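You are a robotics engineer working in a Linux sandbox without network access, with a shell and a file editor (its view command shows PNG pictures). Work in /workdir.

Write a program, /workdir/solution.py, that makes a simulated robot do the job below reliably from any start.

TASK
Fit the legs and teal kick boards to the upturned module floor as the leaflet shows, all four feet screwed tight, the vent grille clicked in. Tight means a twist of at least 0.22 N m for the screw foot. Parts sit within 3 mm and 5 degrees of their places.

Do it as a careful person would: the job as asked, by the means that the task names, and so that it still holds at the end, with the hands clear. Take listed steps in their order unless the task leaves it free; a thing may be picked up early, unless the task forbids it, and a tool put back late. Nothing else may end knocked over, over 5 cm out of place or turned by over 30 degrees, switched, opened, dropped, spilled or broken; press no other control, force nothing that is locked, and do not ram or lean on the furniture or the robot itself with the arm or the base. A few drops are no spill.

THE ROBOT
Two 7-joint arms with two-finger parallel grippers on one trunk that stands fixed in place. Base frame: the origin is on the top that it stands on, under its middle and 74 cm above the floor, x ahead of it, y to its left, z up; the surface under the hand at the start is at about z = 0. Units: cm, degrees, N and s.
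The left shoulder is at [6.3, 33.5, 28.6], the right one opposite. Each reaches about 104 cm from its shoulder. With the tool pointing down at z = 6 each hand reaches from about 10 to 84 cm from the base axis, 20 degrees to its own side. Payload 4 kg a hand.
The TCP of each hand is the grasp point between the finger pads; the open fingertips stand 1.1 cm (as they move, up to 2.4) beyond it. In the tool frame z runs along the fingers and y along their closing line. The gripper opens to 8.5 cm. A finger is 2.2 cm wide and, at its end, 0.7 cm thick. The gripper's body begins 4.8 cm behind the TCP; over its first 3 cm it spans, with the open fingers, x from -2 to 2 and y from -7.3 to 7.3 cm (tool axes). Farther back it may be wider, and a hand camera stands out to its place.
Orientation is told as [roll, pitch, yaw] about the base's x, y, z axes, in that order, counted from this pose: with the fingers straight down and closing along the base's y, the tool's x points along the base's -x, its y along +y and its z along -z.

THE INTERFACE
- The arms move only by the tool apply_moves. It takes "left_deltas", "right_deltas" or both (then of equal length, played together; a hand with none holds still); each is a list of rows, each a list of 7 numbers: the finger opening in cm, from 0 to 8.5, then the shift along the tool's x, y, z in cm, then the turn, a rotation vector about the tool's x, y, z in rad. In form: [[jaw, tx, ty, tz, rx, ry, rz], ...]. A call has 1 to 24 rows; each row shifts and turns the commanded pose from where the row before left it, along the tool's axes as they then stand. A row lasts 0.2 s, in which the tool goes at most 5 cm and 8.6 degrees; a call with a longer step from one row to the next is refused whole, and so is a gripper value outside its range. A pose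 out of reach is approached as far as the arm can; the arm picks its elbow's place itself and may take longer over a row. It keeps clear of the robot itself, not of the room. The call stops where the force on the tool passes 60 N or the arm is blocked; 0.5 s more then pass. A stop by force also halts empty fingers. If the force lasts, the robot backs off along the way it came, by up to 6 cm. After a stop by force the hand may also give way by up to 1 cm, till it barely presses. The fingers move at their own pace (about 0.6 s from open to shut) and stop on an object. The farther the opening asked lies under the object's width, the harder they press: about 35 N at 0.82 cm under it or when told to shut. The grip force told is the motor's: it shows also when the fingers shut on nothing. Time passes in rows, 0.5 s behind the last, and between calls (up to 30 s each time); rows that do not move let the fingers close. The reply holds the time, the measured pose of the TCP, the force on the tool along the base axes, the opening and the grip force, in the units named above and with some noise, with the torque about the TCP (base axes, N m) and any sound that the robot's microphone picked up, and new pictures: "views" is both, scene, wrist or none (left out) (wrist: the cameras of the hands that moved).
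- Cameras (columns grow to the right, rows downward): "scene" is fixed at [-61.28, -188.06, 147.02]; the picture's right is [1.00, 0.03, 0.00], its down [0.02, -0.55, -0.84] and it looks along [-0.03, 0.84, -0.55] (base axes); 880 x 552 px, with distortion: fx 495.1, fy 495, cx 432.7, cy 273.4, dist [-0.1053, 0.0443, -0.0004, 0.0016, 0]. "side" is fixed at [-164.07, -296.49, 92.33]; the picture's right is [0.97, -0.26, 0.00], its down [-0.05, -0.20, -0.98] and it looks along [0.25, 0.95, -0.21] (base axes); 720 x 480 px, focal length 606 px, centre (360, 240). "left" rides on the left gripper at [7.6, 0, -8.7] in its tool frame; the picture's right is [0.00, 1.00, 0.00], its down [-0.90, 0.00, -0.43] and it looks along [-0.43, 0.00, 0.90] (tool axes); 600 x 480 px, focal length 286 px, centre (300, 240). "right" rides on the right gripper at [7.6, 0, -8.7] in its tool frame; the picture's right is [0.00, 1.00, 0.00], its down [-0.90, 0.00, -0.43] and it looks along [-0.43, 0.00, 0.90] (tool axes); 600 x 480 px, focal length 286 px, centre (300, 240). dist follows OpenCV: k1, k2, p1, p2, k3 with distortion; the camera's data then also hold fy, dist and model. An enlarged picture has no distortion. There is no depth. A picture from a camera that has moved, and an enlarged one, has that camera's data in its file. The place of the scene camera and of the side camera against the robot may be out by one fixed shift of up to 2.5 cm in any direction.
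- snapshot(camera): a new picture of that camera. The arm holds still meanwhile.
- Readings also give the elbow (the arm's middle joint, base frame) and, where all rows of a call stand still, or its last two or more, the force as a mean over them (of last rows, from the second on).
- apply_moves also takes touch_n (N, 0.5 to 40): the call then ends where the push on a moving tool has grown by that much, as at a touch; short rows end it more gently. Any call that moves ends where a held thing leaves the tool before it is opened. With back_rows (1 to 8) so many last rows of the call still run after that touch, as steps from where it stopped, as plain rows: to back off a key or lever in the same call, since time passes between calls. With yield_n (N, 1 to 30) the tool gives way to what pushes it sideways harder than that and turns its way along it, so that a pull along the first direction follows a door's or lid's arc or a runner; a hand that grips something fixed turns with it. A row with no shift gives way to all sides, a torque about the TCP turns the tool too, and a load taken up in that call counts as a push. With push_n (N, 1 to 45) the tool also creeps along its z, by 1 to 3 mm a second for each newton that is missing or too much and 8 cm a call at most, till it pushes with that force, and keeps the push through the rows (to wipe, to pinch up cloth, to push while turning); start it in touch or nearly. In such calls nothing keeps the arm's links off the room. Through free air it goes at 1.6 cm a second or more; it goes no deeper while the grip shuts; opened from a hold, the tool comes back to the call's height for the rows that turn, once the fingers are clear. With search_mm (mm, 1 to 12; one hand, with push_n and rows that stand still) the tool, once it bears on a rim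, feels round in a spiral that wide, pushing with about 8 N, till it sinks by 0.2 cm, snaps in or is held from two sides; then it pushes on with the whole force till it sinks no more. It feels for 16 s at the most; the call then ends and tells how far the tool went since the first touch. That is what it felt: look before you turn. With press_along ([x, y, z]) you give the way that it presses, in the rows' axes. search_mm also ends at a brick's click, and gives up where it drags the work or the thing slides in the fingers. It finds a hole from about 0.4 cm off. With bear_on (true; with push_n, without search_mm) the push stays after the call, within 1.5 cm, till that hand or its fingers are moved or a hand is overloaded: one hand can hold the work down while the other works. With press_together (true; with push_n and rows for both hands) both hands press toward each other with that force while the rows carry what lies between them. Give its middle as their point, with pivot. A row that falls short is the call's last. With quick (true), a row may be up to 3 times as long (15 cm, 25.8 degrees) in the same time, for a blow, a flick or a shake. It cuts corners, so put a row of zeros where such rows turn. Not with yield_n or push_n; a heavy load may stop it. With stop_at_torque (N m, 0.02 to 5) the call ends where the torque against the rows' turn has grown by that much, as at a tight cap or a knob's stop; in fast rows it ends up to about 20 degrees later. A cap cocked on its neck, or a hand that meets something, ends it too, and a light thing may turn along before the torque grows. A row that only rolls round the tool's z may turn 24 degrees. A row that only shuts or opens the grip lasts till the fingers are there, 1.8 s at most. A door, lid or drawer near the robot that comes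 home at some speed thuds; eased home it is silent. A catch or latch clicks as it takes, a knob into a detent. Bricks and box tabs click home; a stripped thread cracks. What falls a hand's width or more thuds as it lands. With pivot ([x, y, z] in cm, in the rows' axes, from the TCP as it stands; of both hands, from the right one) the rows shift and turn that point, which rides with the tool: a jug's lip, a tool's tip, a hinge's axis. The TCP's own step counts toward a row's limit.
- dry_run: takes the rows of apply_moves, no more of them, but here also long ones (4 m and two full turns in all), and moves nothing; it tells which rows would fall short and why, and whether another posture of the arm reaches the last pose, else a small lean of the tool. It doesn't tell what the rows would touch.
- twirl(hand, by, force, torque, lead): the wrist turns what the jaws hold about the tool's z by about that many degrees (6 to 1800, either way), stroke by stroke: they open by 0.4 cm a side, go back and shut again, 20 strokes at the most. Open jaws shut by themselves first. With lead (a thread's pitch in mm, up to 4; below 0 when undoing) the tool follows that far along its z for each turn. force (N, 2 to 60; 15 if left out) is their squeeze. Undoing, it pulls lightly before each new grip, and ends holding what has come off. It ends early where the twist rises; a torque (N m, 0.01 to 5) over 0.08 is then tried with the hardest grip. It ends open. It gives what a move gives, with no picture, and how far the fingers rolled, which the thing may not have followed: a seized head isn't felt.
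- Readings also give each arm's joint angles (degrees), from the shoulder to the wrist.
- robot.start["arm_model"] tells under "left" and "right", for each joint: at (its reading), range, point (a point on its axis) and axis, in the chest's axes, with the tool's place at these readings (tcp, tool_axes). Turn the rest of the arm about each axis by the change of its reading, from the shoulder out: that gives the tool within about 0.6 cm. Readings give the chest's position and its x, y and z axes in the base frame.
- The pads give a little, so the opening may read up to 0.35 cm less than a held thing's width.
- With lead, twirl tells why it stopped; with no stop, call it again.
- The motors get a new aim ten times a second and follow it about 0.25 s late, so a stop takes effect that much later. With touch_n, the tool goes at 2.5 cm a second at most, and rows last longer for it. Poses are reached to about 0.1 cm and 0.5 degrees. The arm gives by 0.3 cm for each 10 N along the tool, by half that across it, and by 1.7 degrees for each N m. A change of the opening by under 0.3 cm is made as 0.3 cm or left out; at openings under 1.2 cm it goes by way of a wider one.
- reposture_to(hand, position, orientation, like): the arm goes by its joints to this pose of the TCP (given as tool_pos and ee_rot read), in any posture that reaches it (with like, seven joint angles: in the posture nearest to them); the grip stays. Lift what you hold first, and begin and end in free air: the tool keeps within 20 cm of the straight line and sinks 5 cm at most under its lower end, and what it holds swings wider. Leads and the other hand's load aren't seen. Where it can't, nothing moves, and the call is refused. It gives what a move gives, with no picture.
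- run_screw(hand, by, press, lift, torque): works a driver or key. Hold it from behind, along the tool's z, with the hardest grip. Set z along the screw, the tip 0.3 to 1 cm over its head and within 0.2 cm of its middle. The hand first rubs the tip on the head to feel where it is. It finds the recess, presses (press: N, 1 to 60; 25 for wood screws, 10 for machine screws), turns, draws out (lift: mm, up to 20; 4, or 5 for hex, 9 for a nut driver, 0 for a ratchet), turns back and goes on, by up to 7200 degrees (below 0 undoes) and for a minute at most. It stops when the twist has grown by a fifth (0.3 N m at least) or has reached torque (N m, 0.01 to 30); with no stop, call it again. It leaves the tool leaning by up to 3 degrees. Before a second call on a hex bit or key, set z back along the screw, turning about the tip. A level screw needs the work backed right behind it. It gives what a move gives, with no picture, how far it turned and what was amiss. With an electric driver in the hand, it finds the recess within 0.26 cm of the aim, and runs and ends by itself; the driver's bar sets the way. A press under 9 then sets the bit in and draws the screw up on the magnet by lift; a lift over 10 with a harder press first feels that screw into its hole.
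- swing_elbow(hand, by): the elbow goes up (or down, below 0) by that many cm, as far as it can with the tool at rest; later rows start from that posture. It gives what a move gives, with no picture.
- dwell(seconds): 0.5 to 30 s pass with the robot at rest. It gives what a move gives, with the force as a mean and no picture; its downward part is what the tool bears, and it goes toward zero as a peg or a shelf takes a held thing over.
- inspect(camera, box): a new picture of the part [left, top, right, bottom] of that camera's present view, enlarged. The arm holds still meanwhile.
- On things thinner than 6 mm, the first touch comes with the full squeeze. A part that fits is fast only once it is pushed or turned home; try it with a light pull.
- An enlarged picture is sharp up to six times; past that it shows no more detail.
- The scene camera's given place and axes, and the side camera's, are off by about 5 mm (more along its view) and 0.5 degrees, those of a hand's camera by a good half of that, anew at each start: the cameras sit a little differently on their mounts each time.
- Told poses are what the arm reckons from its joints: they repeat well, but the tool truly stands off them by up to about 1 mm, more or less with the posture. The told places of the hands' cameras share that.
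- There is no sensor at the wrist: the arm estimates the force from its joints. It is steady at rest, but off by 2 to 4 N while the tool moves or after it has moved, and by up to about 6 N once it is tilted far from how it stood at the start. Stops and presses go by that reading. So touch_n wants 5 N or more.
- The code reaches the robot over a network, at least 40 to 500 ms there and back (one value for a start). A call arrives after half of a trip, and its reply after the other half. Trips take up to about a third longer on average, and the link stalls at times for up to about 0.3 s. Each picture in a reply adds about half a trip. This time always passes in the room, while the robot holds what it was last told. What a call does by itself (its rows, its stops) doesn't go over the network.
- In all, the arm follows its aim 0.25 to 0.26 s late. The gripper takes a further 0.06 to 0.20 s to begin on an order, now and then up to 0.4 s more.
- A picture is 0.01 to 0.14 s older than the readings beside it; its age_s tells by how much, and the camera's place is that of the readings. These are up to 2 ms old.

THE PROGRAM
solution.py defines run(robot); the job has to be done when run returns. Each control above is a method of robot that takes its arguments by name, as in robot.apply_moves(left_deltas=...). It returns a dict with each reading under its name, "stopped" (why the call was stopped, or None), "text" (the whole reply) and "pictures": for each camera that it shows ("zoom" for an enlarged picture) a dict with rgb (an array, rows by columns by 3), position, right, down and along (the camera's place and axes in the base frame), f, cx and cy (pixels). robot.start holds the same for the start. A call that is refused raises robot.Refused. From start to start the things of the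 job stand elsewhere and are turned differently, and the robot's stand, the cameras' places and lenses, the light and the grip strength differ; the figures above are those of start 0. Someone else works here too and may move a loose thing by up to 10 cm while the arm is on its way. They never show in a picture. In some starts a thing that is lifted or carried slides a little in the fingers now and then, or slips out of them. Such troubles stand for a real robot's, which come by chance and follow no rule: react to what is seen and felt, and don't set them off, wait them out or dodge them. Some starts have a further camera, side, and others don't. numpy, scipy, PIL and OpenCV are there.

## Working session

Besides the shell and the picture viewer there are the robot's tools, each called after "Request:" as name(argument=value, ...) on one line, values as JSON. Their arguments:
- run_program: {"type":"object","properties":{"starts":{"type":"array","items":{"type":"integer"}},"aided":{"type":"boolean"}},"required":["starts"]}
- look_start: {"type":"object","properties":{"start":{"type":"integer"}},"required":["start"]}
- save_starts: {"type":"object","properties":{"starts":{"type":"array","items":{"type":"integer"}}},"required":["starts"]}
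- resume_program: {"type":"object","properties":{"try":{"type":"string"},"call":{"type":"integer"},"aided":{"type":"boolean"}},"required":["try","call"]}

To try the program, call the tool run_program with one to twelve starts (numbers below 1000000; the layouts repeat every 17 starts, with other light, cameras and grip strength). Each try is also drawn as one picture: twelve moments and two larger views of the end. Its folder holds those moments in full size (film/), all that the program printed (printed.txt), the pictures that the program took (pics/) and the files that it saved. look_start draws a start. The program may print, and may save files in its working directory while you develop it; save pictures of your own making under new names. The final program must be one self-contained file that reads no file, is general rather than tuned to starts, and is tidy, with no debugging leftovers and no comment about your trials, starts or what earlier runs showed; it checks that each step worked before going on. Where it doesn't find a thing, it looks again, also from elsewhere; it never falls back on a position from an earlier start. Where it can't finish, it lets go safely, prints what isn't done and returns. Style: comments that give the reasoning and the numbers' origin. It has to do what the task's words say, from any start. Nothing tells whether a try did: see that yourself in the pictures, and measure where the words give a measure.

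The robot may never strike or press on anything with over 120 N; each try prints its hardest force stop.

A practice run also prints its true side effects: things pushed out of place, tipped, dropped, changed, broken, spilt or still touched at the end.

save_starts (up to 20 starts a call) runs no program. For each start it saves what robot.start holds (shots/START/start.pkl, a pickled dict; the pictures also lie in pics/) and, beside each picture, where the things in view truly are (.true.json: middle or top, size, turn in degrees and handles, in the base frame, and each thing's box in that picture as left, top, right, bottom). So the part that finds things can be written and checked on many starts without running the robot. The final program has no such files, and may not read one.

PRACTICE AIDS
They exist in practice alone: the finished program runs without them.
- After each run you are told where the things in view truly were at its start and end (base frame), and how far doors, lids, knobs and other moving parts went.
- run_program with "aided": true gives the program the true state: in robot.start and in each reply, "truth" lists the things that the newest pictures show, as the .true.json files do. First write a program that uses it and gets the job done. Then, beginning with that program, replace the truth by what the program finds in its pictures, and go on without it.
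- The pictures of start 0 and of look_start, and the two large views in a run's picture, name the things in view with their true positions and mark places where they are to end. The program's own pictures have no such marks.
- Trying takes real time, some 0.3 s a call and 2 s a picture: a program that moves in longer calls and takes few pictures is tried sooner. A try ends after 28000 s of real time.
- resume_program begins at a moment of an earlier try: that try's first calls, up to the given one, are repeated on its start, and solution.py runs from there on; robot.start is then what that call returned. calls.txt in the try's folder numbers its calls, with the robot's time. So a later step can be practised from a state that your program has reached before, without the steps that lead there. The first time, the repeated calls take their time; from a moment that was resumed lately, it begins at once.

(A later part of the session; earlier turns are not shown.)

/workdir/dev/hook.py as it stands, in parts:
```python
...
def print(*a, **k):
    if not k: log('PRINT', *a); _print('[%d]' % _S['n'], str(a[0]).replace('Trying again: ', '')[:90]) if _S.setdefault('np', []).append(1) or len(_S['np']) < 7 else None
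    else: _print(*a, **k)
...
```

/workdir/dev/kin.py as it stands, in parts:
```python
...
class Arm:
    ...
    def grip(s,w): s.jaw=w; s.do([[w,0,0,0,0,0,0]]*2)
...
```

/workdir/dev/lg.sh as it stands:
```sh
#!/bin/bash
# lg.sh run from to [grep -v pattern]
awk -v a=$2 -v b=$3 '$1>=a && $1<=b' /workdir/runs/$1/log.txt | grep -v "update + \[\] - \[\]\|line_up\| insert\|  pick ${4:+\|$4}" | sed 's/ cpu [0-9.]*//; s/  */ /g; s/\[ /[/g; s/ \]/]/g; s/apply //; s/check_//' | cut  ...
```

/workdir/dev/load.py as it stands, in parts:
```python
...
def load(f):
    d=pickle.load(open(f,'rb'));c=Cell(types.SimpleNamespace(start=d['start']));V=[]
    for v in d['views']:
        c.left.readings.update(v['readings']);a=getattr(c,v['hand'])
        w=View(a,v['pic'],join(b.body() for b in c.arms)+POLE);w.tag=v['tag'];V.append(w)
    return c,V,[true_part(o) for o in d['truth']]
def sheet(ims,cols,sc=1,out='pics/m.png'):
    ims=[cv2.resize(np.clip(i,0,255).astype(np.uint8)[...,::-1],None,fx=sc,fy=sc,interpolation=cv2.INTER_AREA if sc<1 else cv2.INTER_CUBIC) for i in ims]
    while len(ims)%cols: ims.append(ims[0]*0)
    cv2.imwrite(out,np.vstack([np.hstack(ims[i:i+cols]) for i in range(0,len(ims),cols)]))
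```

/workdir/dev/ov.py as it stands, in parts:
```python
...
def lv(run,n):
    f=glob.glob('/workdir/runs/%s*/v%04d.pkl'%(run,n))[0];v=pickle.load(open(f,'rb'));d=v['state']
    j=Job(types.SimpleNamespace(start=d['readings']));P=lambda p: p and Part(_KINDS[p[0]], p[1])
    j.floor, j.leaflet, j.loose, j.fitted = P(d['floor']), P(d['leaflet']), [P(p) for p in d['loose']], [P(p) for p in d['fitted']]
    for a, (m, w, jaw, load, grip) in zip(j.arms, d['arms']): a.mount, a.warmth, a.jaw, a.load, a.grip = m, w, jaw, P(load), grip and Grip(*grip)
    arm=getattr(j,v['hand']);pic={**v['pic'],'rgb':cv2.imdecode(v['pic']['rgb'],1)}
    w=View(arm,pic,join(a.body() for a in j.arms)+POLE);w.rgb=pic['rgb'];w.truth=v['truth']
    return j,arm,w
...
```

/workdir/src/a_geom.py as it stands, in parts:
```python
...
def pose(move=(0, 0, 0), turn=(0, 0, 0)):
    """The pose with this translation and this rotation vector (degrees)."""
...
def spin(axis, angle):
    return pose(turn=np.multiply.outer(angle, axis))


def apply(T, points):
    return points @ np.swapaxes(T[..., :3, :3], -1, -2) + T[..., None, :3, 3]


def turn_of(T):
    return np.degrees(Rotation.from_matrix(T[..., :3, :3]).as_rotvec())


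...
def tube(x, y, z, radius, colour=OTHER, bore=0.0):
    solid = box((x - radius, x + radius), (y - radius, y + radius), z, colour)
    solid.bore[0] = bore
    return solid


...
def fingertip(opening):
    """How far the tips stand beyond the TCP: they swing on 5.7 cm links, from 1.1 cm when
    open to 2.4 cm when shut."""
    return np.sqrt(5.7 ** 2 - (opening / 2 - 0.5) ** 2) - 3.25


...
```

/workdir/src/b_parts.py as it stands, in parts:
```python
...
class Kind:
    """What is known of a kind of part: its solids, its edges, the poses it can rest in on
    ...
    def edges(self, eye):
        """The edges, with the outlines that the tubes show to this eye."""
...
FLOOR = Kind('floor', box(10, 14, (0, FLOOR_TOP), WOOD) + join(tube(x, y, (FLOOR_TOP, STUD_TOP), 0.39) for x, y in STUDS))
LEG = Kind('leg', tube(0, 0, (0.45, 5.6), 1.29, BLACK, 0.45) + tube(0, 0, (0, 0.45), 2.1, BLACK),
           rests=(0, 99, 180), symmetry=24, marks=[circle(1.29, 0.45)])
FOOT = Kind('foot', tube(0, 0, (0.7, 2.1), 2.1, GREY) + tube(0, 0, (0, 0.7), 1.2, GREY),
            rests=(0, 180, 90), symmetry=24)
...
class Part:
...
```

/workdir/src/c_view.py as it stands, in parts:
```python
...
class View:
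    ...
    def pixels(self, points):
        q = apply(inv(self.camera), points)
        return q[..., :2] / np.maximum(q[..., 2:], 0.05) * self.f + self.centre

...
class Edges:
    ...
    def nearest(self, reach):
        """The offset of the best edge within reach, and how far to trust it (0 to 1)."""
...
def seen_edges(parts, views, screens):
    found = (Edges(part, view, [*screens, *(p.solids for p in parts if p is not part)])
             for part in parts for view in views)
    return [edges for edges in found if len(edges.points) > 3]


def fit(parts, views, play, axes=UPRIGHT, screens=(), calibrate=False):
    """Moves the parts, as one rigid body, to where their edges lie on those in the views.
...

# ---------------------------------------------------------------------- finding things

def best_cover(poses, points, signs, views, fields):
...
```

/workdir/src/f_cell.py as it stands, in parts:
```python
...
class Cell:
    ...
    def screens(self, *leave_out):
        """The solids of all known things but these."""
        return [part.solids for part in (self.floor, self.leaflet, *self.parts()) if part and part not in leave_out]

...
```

View /workdir/pics/m.png

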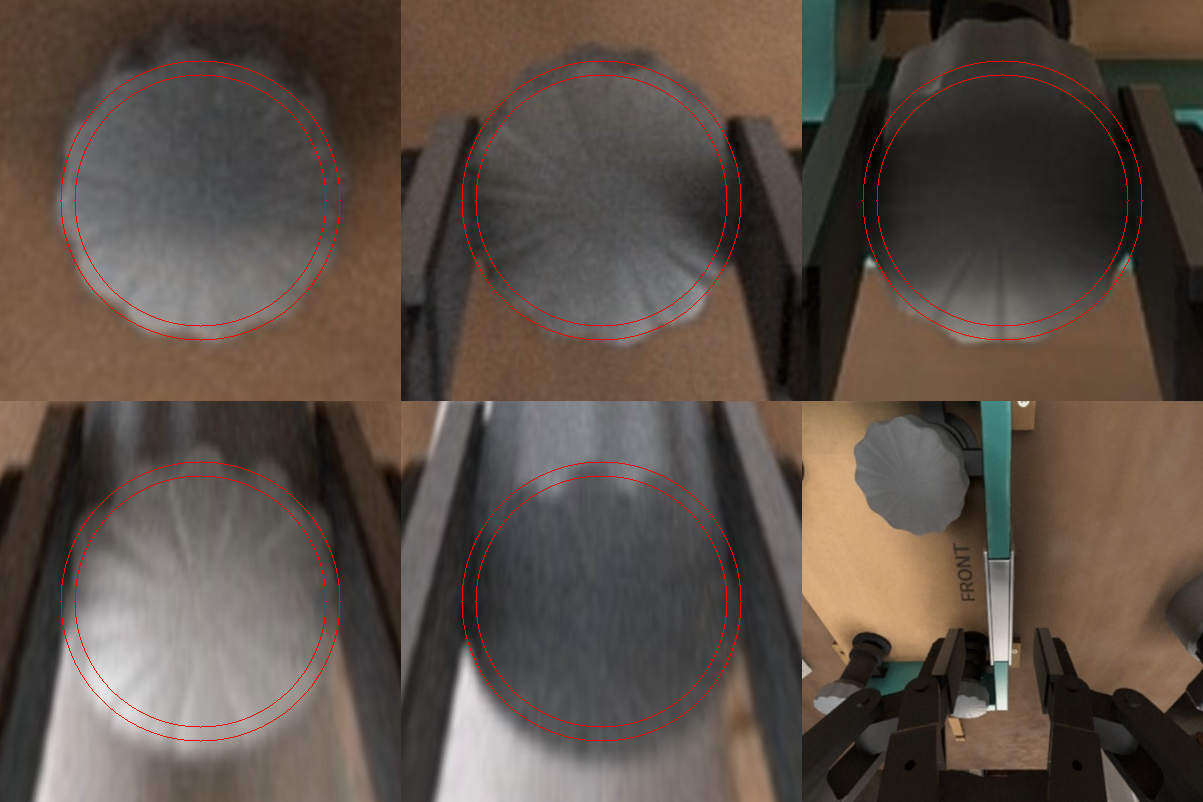

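```bash
cd /workdir && python dev/ov.py 021_start15 121 123 135 137 149 151 168 180 193 crop=170,150,430,400 sc=1.6 cols=3 g=0.6
```

```text
(no output)
```

View /workdir/pics/m.png

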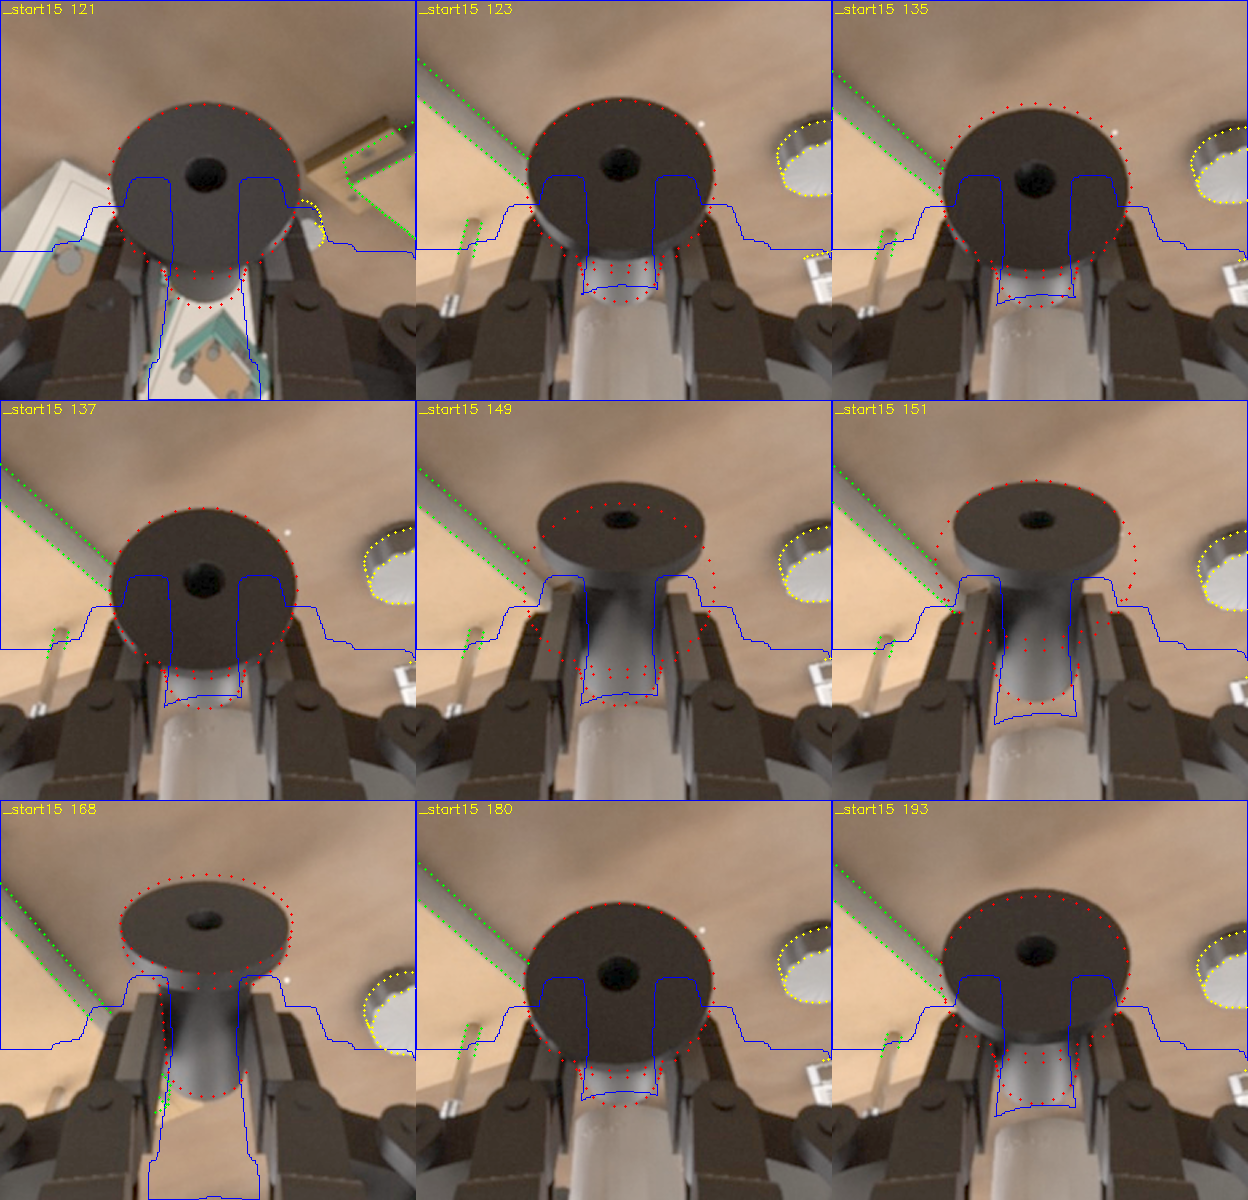

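```bash
cd /workdir && n=$(grep -n "fit_part grille" runs/021_start6/log.txt | cut -d: -f2 | cut -d' ' -f1); dev/lg.sh 021_start6 $n 500 "floor m\|confirm" | cut -c1-150 | grep -v "touch_n': 10" | head -60; echo; dev/lg.sh 021_start9 320 336 | cut -c1-150
```

```text
367 1389s in_place foot True [-0.01 -0.06 0.07 0.11]
367 1389s === fit_part grille
367 1389s turn_right_way_up grille
368 1392s travel l [28. 43.06 32.] [25. -9. 112. -1. 77. 56.] [-28. -9. -2. 112. -1. 77. 57.]
369 1395s travel r [43.77 -29.59 12.49] [-2. 31. 104. 11. 57. 31.] [20. 33. 32. 105. -28. 62. -14.]
371 1401s travel r [39.67 -20.73 12.49] [31. 27. 112. -17. 50. -47.] [36. 27. 7. 113. 13. 50. 52.]
372 1402s choose [40.61 -25.75 0.9] right grip [3.7 1.61 1.95] [0. -1. 0.] q [10. 33. 131. 0. 16. -14.]
374 1410s travel r [37.25 -27.3 8.52] [10. 24. 128. 0. 28. -15.] [22. 24. 16. 129. -14. 29. 30.]
380 1417s hold m 0.85 d [-0.04 0.02 0.02] [0.04 0.43 0.12] at [40.52 -25.82 8.86]
380 1417s pass_over right 
381 1421s travel r [36.01 -8.11 32.65] [38. -13. 129. 6. 24. 42.] [43. -14. 4. 129. -2. 24. -45.]
383 1426s travel l [42.35 -2.34 37.99] [-15. 22. 89. -55. 79. 38.] [-3. 24. -26. 89. -46. 71. 32.]
385 1427s hold m 0.85 d [0.01 -0.01 -0.01] [0.58 -0.51 0.06] at [40.04 -8.34 33.1]
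392 1436s hold m 0.89 d [0.01 0.02 -0.05] [0.08 0.14 -0.27] at [40.03 -8.34 33.05]
393 1439s travel r [28. -52.94 32.] [-42. -1. 105. -0. 76. 42.] [3. -3. 44. 106. 2. 76. -44.]
394 1442s travel l [23.19 -6.12 14.4] [-70. 36. 90. 6. 69. 17.] [59. 38. -18. 89. 16. 70. 8.]
395 1443s hold m 0.87 d [-0.06 -0.02 0.05] [-0.09 -0.02 0.19] at [23.18 -4.77 12.5]
399 1446s hold m 0.88 d [0.01 0.01 0.03] [-0.01 0.3 -0.03] at [23.15 -4.98 10.23]
403 1454s . l 19 {'touch_n': 8.0} [23.16 -6.14 8.04] F [0.2 -0.3 2.1] w 1.8 stopped in row 19 (left hand): the force on the tool changed by as much as
404 1456s . l 2 {'touch_n': 8.0} [23.15 -6.12 8.01] F [-0.1 -0.6 1.7] w 1.8 stopped in row 2 (left hand): the force on the tool changed by as much as 
405 1458s . l 14 {'touch_n': 20} [23.16 -6.15 8.01] F [-0.1 0.4 2.5] w 1.8 stopped in row 9 (left hand): the force on the tool changed by as much as w
406 1461s . l 14 {'touch_n': 30} [23.18 -6.19 8.01] F [0.1 -0.6 1.2] w 1.8 stopped in row 13 (left hand): the force on the tool changed by as much as 
407 1464s . l 14 {'touch_n': 40} [23.19 -6.23 7.96] F [-1.1 5.4 33.1] w 1.8 
408 1465s hold m 0.72 d [-0.05 0.01 0.04] [0.2 0.06 0.07] at [23.19 -4.99 6.04]
409 1467s PRINT Trying again: the grille did not go in.
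409 1467s set_down left 
410 1472s travel l [32.09 -32.33 11.87] [-62. 66. 31. -15. 83. -89.] [62. 66. 0. 31. -16. 83. -89.]
411 1472s hold m 0.77 d [0.02 -0.05 -0.1] [-0.14 -0.1 -0.01] at [30.95 -32.94 10.]
412 1476s . l 13 {'touch_n': 12.0} [32.06 -32.44 5.73] F [-0.2 0.2 0.8] w 1.8 
413 1478s . l 9 {'touch_n': 8.0} [32.06 -32.46 3.8] F [-0.9 0. -0.4] w 1.8 
415 1480s choose [31. -32.99 1.95] right grip [3.7 0. 0.26] [0. 0. 1.] q [4. 30. 137. -0. 14. -26.]
417 1492s travel l [28. 43.01 32.] [24. -9. 112. 0. 77. -88.] [6. -10. 25. 113. 4. 77. -94.]
419 1498s travel r [34.2 -31.14 9.64] [4. 19. 133. -0. 28. -26.] [18. 19. 18. 134. -12. 28. 40.]
425 1505s hold m 0.82 d [-0.07 0.03 0.03] [-0.08 -0.35 -0.34] at [30.99 -33.04 9.96]
425 1505s pass_over right 
426 1512s travel r [38.13 -9.79 20.74] [-13. 56. 127. 76. 89. 28.] [-4. 56. 14. 128. -78. 100. -25.]
428 1517s travel l [40. -0.36 24.] [-4. 50. 127. -94. 90. -33.] [10. 50. 8. 127. -95. 95. -33.]
430 1518s hold m 0.84 d [0.04 0.02 -0.02] [-0.23 0.46 -0.05] at [39.96 -8.05 23.87]
437 1527s hold m 0.71 d [0.04 -0.02 -0.06] [0.31 0.38 0.07] at [39.96 -7.93 23.87]
438 1531s travel r [28. -52.99 32.] [-42. -1. 105. 0. 76. 32.] [-11. -2. 31. 106. 1. 76. -33.]
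440 1538s travel l [23.15 -4.99 14.19] [-65. 26. 106. -0. 48. 24.] [67. 26. 2. 106. -2. 48. 26.]
441 1539s hold m 0.75 d [-0.07 0.03 0.09] [-0.12 -0.73 -0.16] at [23.16 -4.96 12.47]
445 1542s hold m 0.73 d [-0.01 0.01 0.01] [-0.02 -0.11 0.07] at [23.14 -5.09 10.27]
449 1550s . l 19 {'touch_n': 8.0} [23.19 -5.1 7.45] F [-0.2 0. 2.] w 1.8 
450 1552s . l 14 {'touch_n': 20} [23.17 -5.01 7.33] F [0. 0.2 0.8] w 1.8 stopped in row 10 (left hand): the force on the tool changed by as much as wa
451 1553s hold m 0.79 d [-0.03 -0.02 0.02] [0.14 -0.38 -0.16] at [23.18 -4.96 5.61]
454 1556s in_place grille True [-0. 0.04 -0.12 1.04]
455 1561s travel l [28. 42.99 32.] [25. -8. 112. -0. 77. 25.] [19. -12. 36. 113. 7. 77. 15.]
455 1561s END

320 1128s travel r [26.67 4.4 14.43] [61. 27. 104. -0. 48. 61.] [70. 27. 13. 105. -8. 49. -53.]
321 1129s hold m 0.51 d [0.08 0.05 -0.03] [-0.02 -0.58 -0.] at [26.71 4.43 12.59]
325 1132s hold m 0.61 d [0.11 -0.01 -0.01] [-0.05 -15.25 -0.07] at [26.73 4.49 10.27]
325 1132s floor m 0.57 [-0.1 0.19 0.1]
329 1136s hold m 0.49 d [0. -0.02 0.03] [-0.01 -0.17 -0.] at [26.49 4.58 10.27]
329 1136s floor m 0.64 [0.05 -0.03 -0.16]
333 1141s . r 5 {'touch_n': 8.0} [25.93 4.56 11.41] F [0.8 2.5 1.3] w 4.15 stopped in row 5 (right hand): the force on the tool changed by as much as 
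334 1142s . r 3 {'touch_n': 8.0} [25.93 4.57 11.31] F [1.4 1.3 1.3] w 4.15 stopped in row 3 (right hand): the force on the tool changed by as much as 
335 1152s . r 2 {'push_n': 8.0, 'search_mm': 3} [26.15 4.55 11.06] F [-2.1 -0.8 1.] w 3.95 stopped in row 2 (right hand): it sank and bears again, or 
336 1153s . r 1 {'touch_n': 8.0} [26.15 4.55 11.06] F [-1.7 -1. 3.3] w 3.95 
```

```bash
cd /workdir && python - <<'E'
import re
def sub(f,a,b,n=1):
    s=open(f).read();assert s.count(a)>=1,(f,a);open(f,'w').write(s.replace(a,b))
sub('src/b_parts.py',"+ tube(0, 0, (0, 0.45), 2.1, BLACK),","+ tube(0, 0, (0, 0.45), 2.1, BLACK, 0.45),")
sub('src/b_parts.py',"FOOT = Kind('foot', tube(0, 0, (0.7, 2.1), 2.1, GREY)","# A foot's fluted rim runs between radii of 2.0 and 2.1.\nFOOT = Kind('foot', tube(0, 0, (0.7, 2.1), 2.05, GREY)")
sub('src/c_view.py',"""# ---------------------------------------------------------------------- finding things
""",'''def evidence(part, views, screens):
    """How much of the part's edges is found where it should be. Unlike a share, this does not
    favour a pose that hides the faint edges."""
    found = ((edges.weight, *edges.nearest(2)) for edges in seen_edges([part], views, screens))
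    return sum(weight @ ((np.abs(offsets) < 1.2) & (trust > 0.15)) for weight, offsets, trust in found)


# ---------------------------------------------------------------------- finding things
''')
E
cat > dev/h1.py <<'E'
__name__='x';exec(open('/workdir/dev/ov.py').read())
import re
from multiprocessing import Pool
def one(a):
    run,n=a
    j,arm,v=lv(run+'/',n) if 0 else lv2(run,n)
    if not arm.load: return
    part=arm.load;sc=j.screens(part);T0=part.T.copy()
    loc=Part(part.kind,T0);m=fit([loc],[v],(0.2,0.1,0.15,0.7,2,0.7),arm.T,sc);e0=evidence(loc,[v],sc)
    pads=arm.T@pose((fingertip(arm.grip.width)-1)*Z);best=(-1,)
    for a in (-28,-14,0,14,28):
        p=Part(part.kind,pads@spin(Y,a)@inv(pads)@T0);mm=fit([p],[v],(1,0.1,1,0.7,8,0.7),arm.T,sc);e=evidence(p,[v],sc)
        if e>best[0]: best=(e,mm,arm.T[:3,:3].T@(p.middle-part.middle),turn_of(inv(arm.T)@p.T@inv(T0)@arm.T)[1])
    return run,n,part.kind.name,m,e0,*best
def lv2(run,n):
    g=glob.glob
    glob.glob=lambda p:['/workdir/runs/%s/v%04d.pkl'%(run,n)]
    try: return lv(run,n)
    finally: glob.glob=g
import multiprocessing as mp
jobs=[(f.split('/')[1],int(f[-8:-4])) for f in sorted(glob.glob('runs/021_*/v*.pkl'))]
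if len(sys.argv)>1:
    k=int(sys.argv[1]);pickle.dump([r for r in map(one,jobs[k::int(sys.argv[2])]) if r],open('/tmp/h1_%d.pkl'%k,'wb'))
E
nproc; time (for k in 0 1 2 3; do OMP_NUM_THREADS=1 python dev/h1.py $k 4 & done; wait)
cat > dev/h2.py <<'E'
import pickle,glob,numpy as np
np.set_printoptions(precision=2,suppress=True)
R=sorted(sum((pickle.load(open(f,'rb')) for f in glob.glob('/tmp/h1_*.pkl')),[]),key=lambda r:r[:2])
for k in sorted({r[2] for r in R}):
    S=[r for r in R if r[2]==k];print(k,len(S),'match',np.percentile([r[3] for r in S],[0,10,50]),'e',np.percentile([r[4] for r in S],[0,10,50]),'ratio',np.percentile([r[5]/r[4] for r in S],[50,90,97,100]))
for r in R:
    if r[5]>1.08*r[4] and (np.abs(r[7]).max()>0.1 or abs(r[8])>2): print(r[0][4:],r[1],r[2],'%.2f %.1f | %.1f %.2f r=%.2f'%(r[3],r[4],r[5],r[6],r[5]/r[4]),r[7],round(r[8],1))
E
python dev/h2.py
```

```text
2
foot 141 match [0.29 0.41 0.51] e [19.88 28.88 34.82] ratio [1.12 1.28 1.39 1.84]
grille 36 match [0.6  0.7  0.83] e [58.79 79.83 99.05] ratio [1.   1.09 1.14 1.3 ]
leg 186 match [0.24 0.68 0.79] e [21.05 66.34 82.54] ratio [1.   1.03 1.05 3.4 ]
long board 37 match [0.63 0.67 0.73] e [ 73.51  79.25 104.87] ratio [1.01 1.05 1.07 1.12]
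short board 68 match [0.67 0.77 0.87] e [104.15 112.83 153.75] ratio [1.01 1.04 1.06 1.1 ]
start1 216 foot 0.43 26.0 | 37.0 0.46 r=1.42 [ 0.29 -0.02 -0.44] 2.8
start1 218 foot 0.43 29.0 | 36.0 0.54 r=1.24 [ 0.39 -0.02 -0.49] 5.8
start1 222 foot 0.49 34.9 | 38.0 0.56 r=1.09 [ 0.33 -0.03 -0.46] 6.6
start1 227 foot 0.48 33.8 | 39.0 0.62 r=1.15 [ 0.25 -0.03 -0.37] 4.7
start1 248 foot 0.49 29.8 | 36.4 0.44 r=1.22 [-0.04  0.03 -0.48] 32.1
start1 259 foot 0.51 32.9 | 36.0 0.51 r=1.09 [ 0.27  0.   -0.44] 5.9
start1 282 foot 0.56 40.1 | 45.1 0.69 r=1.13 [ 0.18 -0.   -0.23] 0.2
start1 296 foot 0.58 40.2 | 44.7 0.61 r=1.11 [ 0.25  0.   -0.34] 1.3
start1 308 foot 0.38 30.0 | 39.0 0.54 r=1.30 [ 0.19  0.01 -0.28] 1.3
start1 310 foot 0.43 30.0 | 42.0 0.54 r=1.40 [ 0.46  0.03 -0.65] 7.8
start1 313 foot 0.49 30.9 | 36.4 0.44 r=1.18 [ 0.66  0.09 -0.6 ] 21.9
start1 317 foot 0.45 32.8 | 36.1 0.56 r=1.10 [ 0.53  0.03 -0.43] -13.6
start1 345 foot 0.52 37.6 | 42.3 0.63 r=1.12 [ 0.04  0.03 -0.13] -1.3
start1 359 foot 0.53 40.2 | 43.5 0.61 r=1.08 [-0.08  0.02  0.11] -2.9
start1 371 foot 0.46 28.9 | 37.8 0.54 r=1.31 [ 0.09  0.02 -0.13] -3.6
start1 373 foot 0.41 29.0 | 36.0 0.51 r=1.24 [ 0.46  0.   -0.4 ] 14.3
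start1 380 foot 0.54 31.2 | 40.8 0.59 r=1.30 [-0.11 -0.05 -0.02] 13.2
start1 388 foot 0.49 30.9 | 37.3 0.55 r=1.21 [-0.03 -0.05 -0.3 ] 6.2
start13 237 foot 0.54 35.9 | 42.0 0.56 r=1.17 [ 0.2   0.01 -0.28] 3.5
start13 259 foot 0.39 28.9 | 33.8 0.41 r=1.17 [-0.14 -0.01  0.06] -4.4
start13 261 foot 0.49 34.8 | 40.0 0.59 r=1.15 [ 0.36 -0.01 -0.47] 4.4
start13 265 foot 0.56 36.8 | 40.8 0.56 r=1.11 [ 0.27  0.02 -0.3 ] -1.2
start15 149 leg 0.24 21.0 | 71.5 0.77 r=3.40 [0.27 0.03 0.88] -20.8
start15 151 leg 0.38 31.6 | 74.5 0.85 r=2.36 [-0.37  0.01  1.19] -16.2
start15 193 leg 0.72 60.7 | 68.8 0.83 r=1.13 [ 0.2   0.03 -0.09] -4.8
start3 211 foot 0.62 39.8 | 44.0 0.57 r=1.10 [ 0.35 -0.05 -0.48] 5.5
start3 214 foot 0.50 36.8 | 44.6 0.64 r=1.21 [ 0.25 -0.01 -0.26] -0.3
start3 218 foot 0.54 36.8 | 39.8 0.61 r=1.08 [ 0.19 -0.01 -0.21] -0.6
start3 226 foot 0.49 31.6 | 37.7 0.53 r=1.19 [ 0.14 -0.02 -0.29] -1.5
start3 246 foot 0.41 32.8 | 42.0 0.59 r=1.28 [ 0.48 -0.01 -0.45] 6.6
start3 280 foot 0.54 35.0 | 41.0 0.59 r=1.17 [ 0.19 -0.02 -0.18] 0.2
start3 282 foot 0.48 32.9 | 37.5 0.60 r=1.14 [ 0.84  0.   -0.77] -7.1
start3 286 foot 0.44 33.8 | 42.0 0.61 r=1.24 [ 0.73  0.1  -0.74] 17.7
start3 298 foot 0.51 34.8 | 37.8 0.52 r=1.09 [ 1.24  0.   -1.19] -3.3
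start3 321 foot 0.32 19.9 | 32.1 0.53 r=1.61 [ 0.78  0.05 -0.69] -9.2
start3 334 foot 0.39 27.9 | 32.7 0.56 r=1.17 [ 0.14  0.08 -0.06] -18.1
start4 157 short board 0.77 112.8 | 124.6 0.83 r=1.10 [-0.04 -0.01  0.33] 3.9
start4 193 long board 0.71 109.7 | 122.7 0.72 r=1.12 [0.04 0.01 0.59] 4.4
start4 217 foot 0.48 32.9 | 39.9 0.57 r=1.21 [ 0.24 -0.02 -0.32] -0.5
start4 219 foot 0.54 40.9 | 51.0 0.79 r=1.25 [ 0.19  0.02 -0.29] 3.1
start4 223 foot 0.49 41.0 | 45.0 0.69 r=1.10 [ 0.27 -0.01 -0.29] 1.5
start4 232 foot 0.66 44.0 | 51.0 0.70 r=1.16 [ 0.2  -0.   -0.24] 2.9
start4 262 foot 0.56 39.9 | 44.0 0.69 r=1.10 [ 0.14  0.   -0.21] 1.8
start4 267 foot 0.58 35.9 | 44.0 0.70 r=1.23 [ 0.1  -0.03 -0.18] 2.4
start4 293 foot 0.62 38.9 | 44.0 0.62 r=1.13 [ 0.1  -0.01 -0.18] 2.3
start4 298 foot 0.54 36.9 | 42.9 0.62 r=1.16 [ 0.16  0.01 -0.22] 0.4
start4 319 foot 0.44 31.0 | 37.9 0.50 r=1.22 [-0.41  0.02 -0.04] 21.4
start4 321 foot 0.46 32.0 | 41.0 0.59 r=1.28 [ 0.49  0.   -0.53] 3.9
start4 325 foot 0.49 34.0 | 39.0 0.59 r=1.15 [ 0.4  -0.05 -0.51] 4.6
start4 328 foot 0.48 32.9 | 39.9 0.44 r=1.21 [ 0.05 -0.02 -0.04] -2.1
start5 213 foot 0.45 29.0 | 35.0 0.49 r=1.21 [ 0.32 -0.02 -0.42] 6.6
start5 215 foot 0.58 34.9 | 39.0 0.57 r=1.12 [ 0.26  0.01 -0.33] 3.7
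start5 219 foot 0.54 35.8 | 40.7 0.55 r=1.13 [ 0.17  0.   -0.18] -2.5
start5 224 foot 0.59 36.8 | 39.9 0.57 r=1.08 [ 0.25 -0.02 -0.3 ] 2.1
start5 294 foot 0.46 33.8 | 38.0 0.51 r=1.12 [ 0.27  0.02 -0.39] 6.0
start5 317 foot 0.41 30.0 | 40.8 0.56 r=1.36 [ 0.33  0.01 -0.3 ] -0.6
start5 319 foot 0.41 29.9 | 34.2 0.54 r=1.14 [ 0.76  0.05 -0.66] -7.7
start5 328 foot 0.44 29.9 | 38.2 0.59 r=1.28 [ 0.43 -0.   -0.36] -11.0
start5 377 grille 0.75 58.8 | 65.4 0.72 r=1.11 [ 0.02  0.01 -0.03] 3.1
start6 216 foot 0.51 33.9 | 36.9 0.57 r=1.09 [ 0.16 -0.02 -0.21] 0.4
start6 243 foot 0.35 27.0 | 33.9 0.54 r=1.26 [ 0.25  0.01 -0.2 ] -0.6
start6 245 foot 0.46 32.0 | 36.9 0.60 r=1.15 [ 0.18 -0.01 -0.14] -1.4
start6 249 foot 0.46 32.9 | 36.8 0.56 r=1.12 [ 0.11 -0.01 -0.14] -1.4
start6 253 foot 0.49 32.9 | 37.8 0.49 r=1.15 [ 0.09 -0.01 -0.12] -1.3
start6 279 foot 0.61 43.0 | 53.0 0.79 r=1.23 [ 0.3   0.02 -0.33] -0.9
start6 295 foot 0.29 25.0 | 27.9 0.43 r=1.12 [ 0.24  0.01 -0.17] -18.4
start6 297 foot 0.40 27.9 | 31.9 0.60 r=1.14 [ 0.04 -0.06  0.01] -26.2
start6 301 foot 0.47 29.9 | 37.0 0.59 r=1.24 [ 0.74  0.06 -0.96] 9.8
start6 306 foot 0.40 27.8 | 33.8 0.55 r=1.22 [ 0.18 -0.02 -0.21] -2.5
start6 329 foot 0.60 39.8 | 48.9 0.68 r=1.23 [ 0.31  0.01 -0.42] 2.4
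start6 346 foot 0.51 35.0 | 39.0 0.59 r=1.12 [ 0.23 -0.03 -0.27] 0.9
start6 349 foot 0.49 34.0 | 40.0 0.61 r=1.18 [ 0.22 -0.02 -0.27] 1.2
start6 355 foot 0.49 31.0 | 41.9 0.54 r=1.35 [ 0.18 -0.   -0.18] -0.8
start8 160 short board 0.79 135.2 | 146.6 0.82 r=1.08 [-0.05 -0.01  0.17] 2.3
start8 206 foot 0.46 33.9 | 43.0 0.64 r=1.27 [ 0.27 -0.   -0.44] 3.6
start8 208 foot 0.48 35.0 | 41.0 0.62 r=1.17 [ 0.28 -0.05 -0.33] 2.2
start8 210 foot 0.49 35.0 | 43.0 0.62 r=1.23 [ 0.36 -0.01 -0.39] 2.5
start8 215 foot 0.52 39.0 | 45.0 0.69 r=1.15 [ 0.33  0.01 -0.39] 3.8
start8 235 foot 0.41 31.0 | 35.0 0.49 r=1.13 [ 0.2  -0.02 -0.43] 5.8
start8 237 foot 0.50 35.0 | 42.0 0.62 r=1.20 [ 0.26 -0.02 -0.35] 3.8
start8 241 foot 0.56 40.0 | 44.0 0.62 r=1.10 [ 0.25  0.01 -0.29] 2.1
start8 265 foot 0.46 33.0 | 43.0 0.66 r=1.30 [ 0.32 -0.02 -0.49] 2.8
start9 211 foot 0.39 30.9 | 38.0 0.54 r=1.23 [ 0.34 -0.03 -0.42] 6.6
start9 215 foot 0.46 33.9 | 41.0 0.59 r=1.21 [ 0.22 -0.   -0.31] 1.8
start9 220 foot 0.58 38.8 | 43.0 0.59 r=1.11 [ 0.17 -0.   -0.27] 1.1
start9 241 foot 0.50 31.9 | 37.8 0.62 r=1.19 [ 0.16 -0.02 -0.24] 0.4
start9 243 foot 0.46 27.8 | 34.0 0.49 r=1.22 [ 0.29 -0.02 -0.36] 4.0
start9 247 foot 0.46 28.9 | 41.7 0.60 r=1.45 [ 0.18  0.03 -0.22] -0.6
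start9 273 foot 0.36 25.0 | 31.7 0.59 r=1.27 [ 0.16 -0.04 -0.19] -19.4
start9 275 foot 0.36 27.0 | 33.4 0.63 r=1.24 [ 0.16 -0.05 -0.05] -20.2
start9 284 foot 0.52 29.0 | 33.0 0.53 r=1.14 [ 0.61  0.08 -0.77] 7.7
start9 307 foot 0.60 43.0 | 49.0 0.66 r=1.14 [-0.26 -0.03  1.17] 9.5
start9 319 foot 0.40 31.0 | 35.8 0.48 r=1.16 [ 0.02  0.   -0.13] -2.9
start9 321 foot 0.41 27.9 | 35.8 0.48 r=1.28 [ 1.19  0.02 -1.14] -2.6
start9 329 foot 0.55 31.9 | 38.8 0.59 r=1.22 [ 0.   -0.   -0.14] 14.2
start9 337 foot 0.39 20.5 | 37.6 0.58 r=1.84 [ 0.22 -0.03 -0.4 ] 10.8
start9 356 grille 0.60 68.0 | 77.4 0.65 r=1.14 [-0.38  0.04  1.16] 2.6
start9 358 grille 0.70 77.0 | 99.8 0.83 r=1.30 [-0.03  0.02  0.41] 1.1
start9 362 grille 0.70 85.2 | 97.4 0.87 r=1.14 [-0.01  0.02  0.3 ] 1.1
real	2m7.071s
user	4m4.817s
sys	0m6.405s
```

```bash
cd /workdir && python - <<'E'
def sub(f,a,b,n=1):
    s=open(f).read();assert s.count(a)>=1,(f,a);open(f,'w').write(s.replace(a,b))
sub('src/b_parts.py',"# A foot's fluted rim runs between radii of 2.0 and 2.1.\nFOOT = Kind('foot', tube(0, 0, (0.7, 2.1), 2.05, GREY)","FOOT = Kind('foot', tube(0, 0, (0.7, 2.1), 2.1, GREY)")
E
cat > dev/f2.py <<'E'
__name__='x';exec(open('/workdir/dev/ov.py').read())
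# radial profile of the foot's far rim in stand-off views
import re
out=[];ims=[]
for run in ('021_start3','021_start4','021_start5','021_start9','021_start6'):
    L=open('runs/%s/log.txt'%run).read().split('\n');kind=''
    for l in L:
        if '=== fit_part' in l: kind=l.split('fit_part')[1].strip()
        if kind=='foot' and 'confirm' in l:
            g=glob.glob;n=int(l.split()[0]);glob.glob=lambda p:['/workdir/runs/%s/v%04d.pkl'%(run,n)]
            j,arm,v=lv(run,n);glob.glob=g
            p=min((p for p in j.loose if p.kind is FOOT),key=lambda p:norm(p.middle-arm.T[:3,3]))
            fit([p],[v],(1,1,0,0,0,0),screens=j.screens(p))
            th=np.radians(np.arange(0,360,1.));r=np.arange(1.6,2.6,0.01)
            G=np.stack([np.outer(r,np.cos(th)),np.outer(r,np.sin(th)),np.full((len(r),360),2.1)],-1)
            T=pose(p.T[:3,3],Z*np.degrees(np.arctan2(*(v.eye-p.middle)[1::-1])))
            im=cv2.remap(v.rgb,v.pixels(apply(T,G.reshape(-1,3))).reshape(len(r),360,2).astype(np.float32),None,cv2.INTER_CUBIC)
            im[[40,50,60],::3]=(255,0,0);ims.append(cv2.resize(im,None,fx=2,fy=1))
sheet(ims[:14],2)
E
python dev/f2.py
```

```text
(no output)
```

View /workdir/pics/m.png

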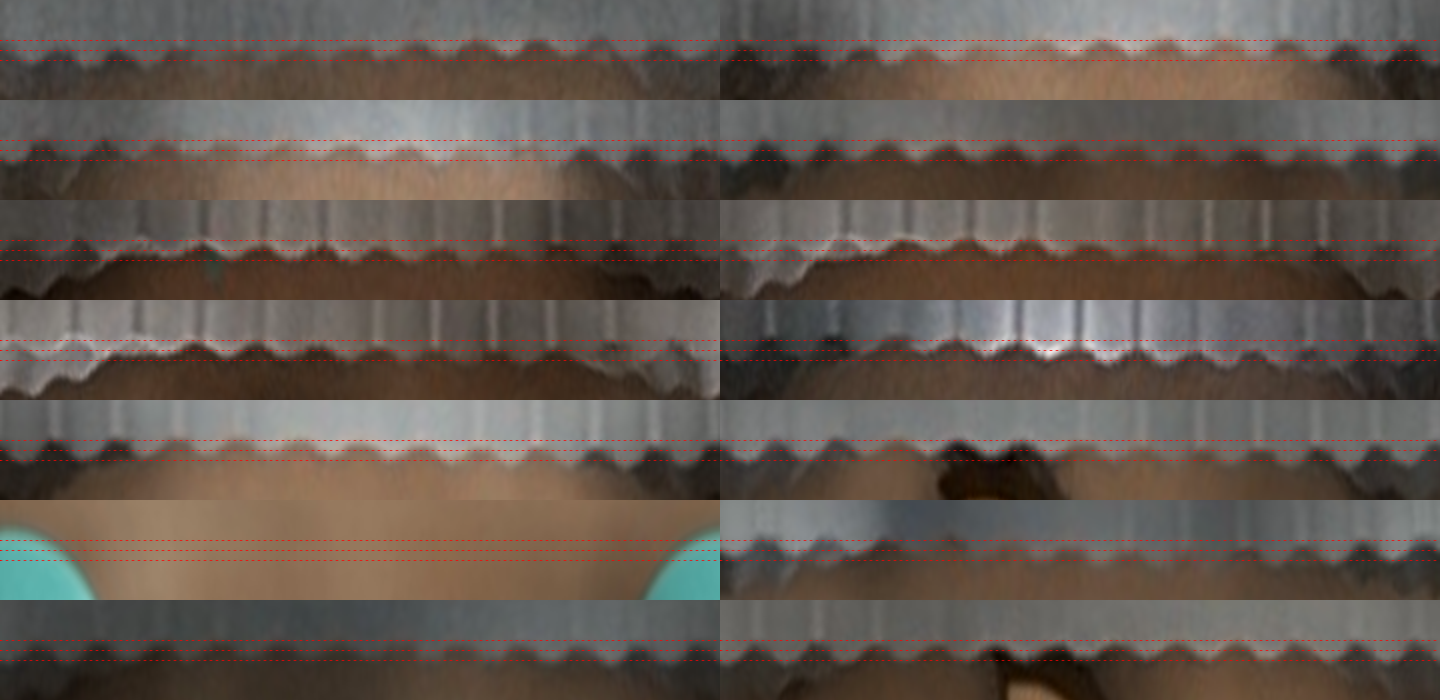

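```bash
cd /workdir && python - <<'E'
def sub(f,a,b,n=1):
    s=open(f).read();assert s.count(a)>=1,(f,a);open(f,'w').write(s.replace(a,b))
sub('src/b_parts.py',"FOOT = Kind('foot', tube(0, 0, (0.7, 2.1), 2.1, GREY)","# A foot's rim is fluted, between radii of 2.04 and 2.2.\nFOOT = Kind('foot', tube(0, 0, (0.7, 2.1), 2.12, GREY)")
sub('src/c_view.py',"edges.nearest(2)) for","edges.nearest(3)) for")
sub('src/c_view.py',"(np.abs(offsets) < 1.2) & (trust > 0.15)","(np.abs(offsets) < 2) & (trust > 0.15)")
sub('dev/h1.py',"""    for a in (-28,-14,0,14,28):
        p=Part(part.kind,pads@spin(Y,a)@inv(pads)@T0);mm=fit([p],[v],(1,0.1,1,0.7,8,0.7),arm.T,sc)""","""    for a in (-28,-14,0,14,28):
        p=Part(part.kind,pose(-0.6*Z)@pads@spin(Y,a)@inv(pads)@T0);mm=fit([p],[v],(0.6,0.1,0.6,0.7,7,0.7),arm.T,sc)""")
sub('dev/h2.py',"r[5]>1.08*r[4]","r[5]>1.12*r[4]")
E
(for k in 0 1; do OMP_NUM_THREADS=1 python dev/h1.py $k 2 & done; wait); rm /tmp/h1_[23].pkl; python dev/h2.py | head -45
```

```text
foot 141 match [0.4  0.5  0.57] e [33.96 40.94 50.77] ratio [1.02 1.1  1.15 1.24]
grille 36 match [0.6  0.7  0.83] e [ 67.66  87.8  109.32] ratio [0.96 1.09 1.11 1.31]
leg 186 match [0.24 0.68 0.79] e [25.54 69.92 87.57] ratio [1.   1.02 1.04 3.  ]
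long board 37 match [0.63 0.67 0.73] e [ 80.86  95.52 118.12] ratio [1.   1.04 1.06 1.06]
short board 68 match [0.67 0.77 0.87] e [107.15 123.28 160.1 ] ratio [1.01 1.03 1.04 1.27]
start1 254 foot 0.51 45.8 | 54.0 0.56 r=1.18 [ 0.02  0.03 -0.07] 5.1
start1 343 foot 0.53 47.9 | 56.5 0.63 r=1.18 [-0.35 -0.05  0.33] -1.7
start1 380 foot 0.45 44.5 | 51.5 0.64 r=1.16 [-0.37 -0.04  0.3 ] 13.2
start15 149 leg 0.24 25.5 | 76.5 0.79 r=3.00 [0.26 0.03 0.89] -20.6
start15 151 leg 0.38 39.2 | 75.5 0.85 r=1.93 [-0.36  0.01  1.18] -16.2
start6 141 short board 0.87 177.5 | 225.9 0.88 r=1.27 [-0.01 -0.04  0.13] -0.6
start6 441 grille 0.70 112.0 | 146.5 0.58 r=1.31 [-0.28  0.07  1.17] -21.3
start9 305 foot 0.64 51.1 | 59.7 0.62 r=1.17 [-0.2  -0.    0.16] -1.6
start9 337 foot 0.51 35.5 | 44.1 0.52 r=1.24 [-0.09 -0.04  0.02] 4.2
```

```bash
cd /workdir && python - <<'E'
def sub(f,a,b,n=1):
    s=open(f).read();assert s.count(a)>=1,(f,a);open(f,'w').write(s.replace(a,b))
sub('dev/h1.py',"e0=evidence(loc,[v],sc)","e0=evidence(loc,[v],sc)*m")
sub('dev/h1.py',"e=evidence(p,[v],sc)","e=evidence(p,[v],sc)*mm")
sub('dev/h2.py',"r[5]>1.12*r[4]","r[5]>1.22*r[4] and (np.abs(r[7]).max()>0.15 or abs(r[8])>3)")
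E
(for k in 0 1; do OMP_NUM_THREADS=1 python dev/h1.py $k 2 & done; wait); python dev/h2.py | head -45
```

```text
foot 141 match [0.4  0.5  0.57] e [15.2  21.24 28.02] ratio [1.03 1.18 1.35 1.68]
grille 36 match [0.6  0.7  0.83] e [50.88 68.19 84.44] ratio [0.89 1.07 1.14 1.29]
leg 186 match [0.24 0.68 0.79] e [ 6.23 51.54 67.31] ratio [1.   1.04 1.06 9.7 ]
long board 37 match [0.63 0.67 0.73] e [59.19 66.73 90.51] ratio [1.02 1.06 1.07 1.08]
short board 68 match [0.67 0.77 0.87] e [ 74.55  95.94 141.41] ratio [1.01 1.05 1.08 1.34]
start1 343 foot 0.53 25.2 | 35.8 0.63 r=1.42 [-0.35 -0.05  0.33] -1.7
start1 359 foot 0.60 33.5 | 41.3 0.71 r=1.23 [-0.18 -0.    0.25] -1.9
start1 380 foot 0.45 19.9 | 32.7 0.64 r=1.64 [-0.37 -0.04  0.3 ] 13.2
start1 392 foot 0.43 20.3 | 27.3 0.60 r=1.35 [-0.18  0.02  0.21] -7.6
start13 237 foot 0.44 20.7 | 25.8 0.57 r=1.25 [ 0.07  0.02 -0.08] 5.0
start15 149 leg 0.24 6.2 | 60.5 0.79 r=9.70 [0.26 0.03 0.89] -20.6
start15 151 leg 0.38 14.8 | 64.1 0.85 r=4.34 [-0.36  0.01  1.18] -16.2
start6 245 foot 0.50 21.5 | 27.1 0.63 r=1.27 [-0.08  0.01  0.17] -1.7
start9 329 foot 0.40 19.2 | 32.2 0.61 r=1.68 [-0.27 -0.03  0.22] 14.2
start9 337 foot 0.51 18.1 | 24.2 0.56 r=1.34 [-0.06 -0.04 -0.05] 10.2
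start9 356 grille 0.60 51.7 | 66.8 0.74 r=1.29 [-0.34  0.05  1.08] 5.1
```

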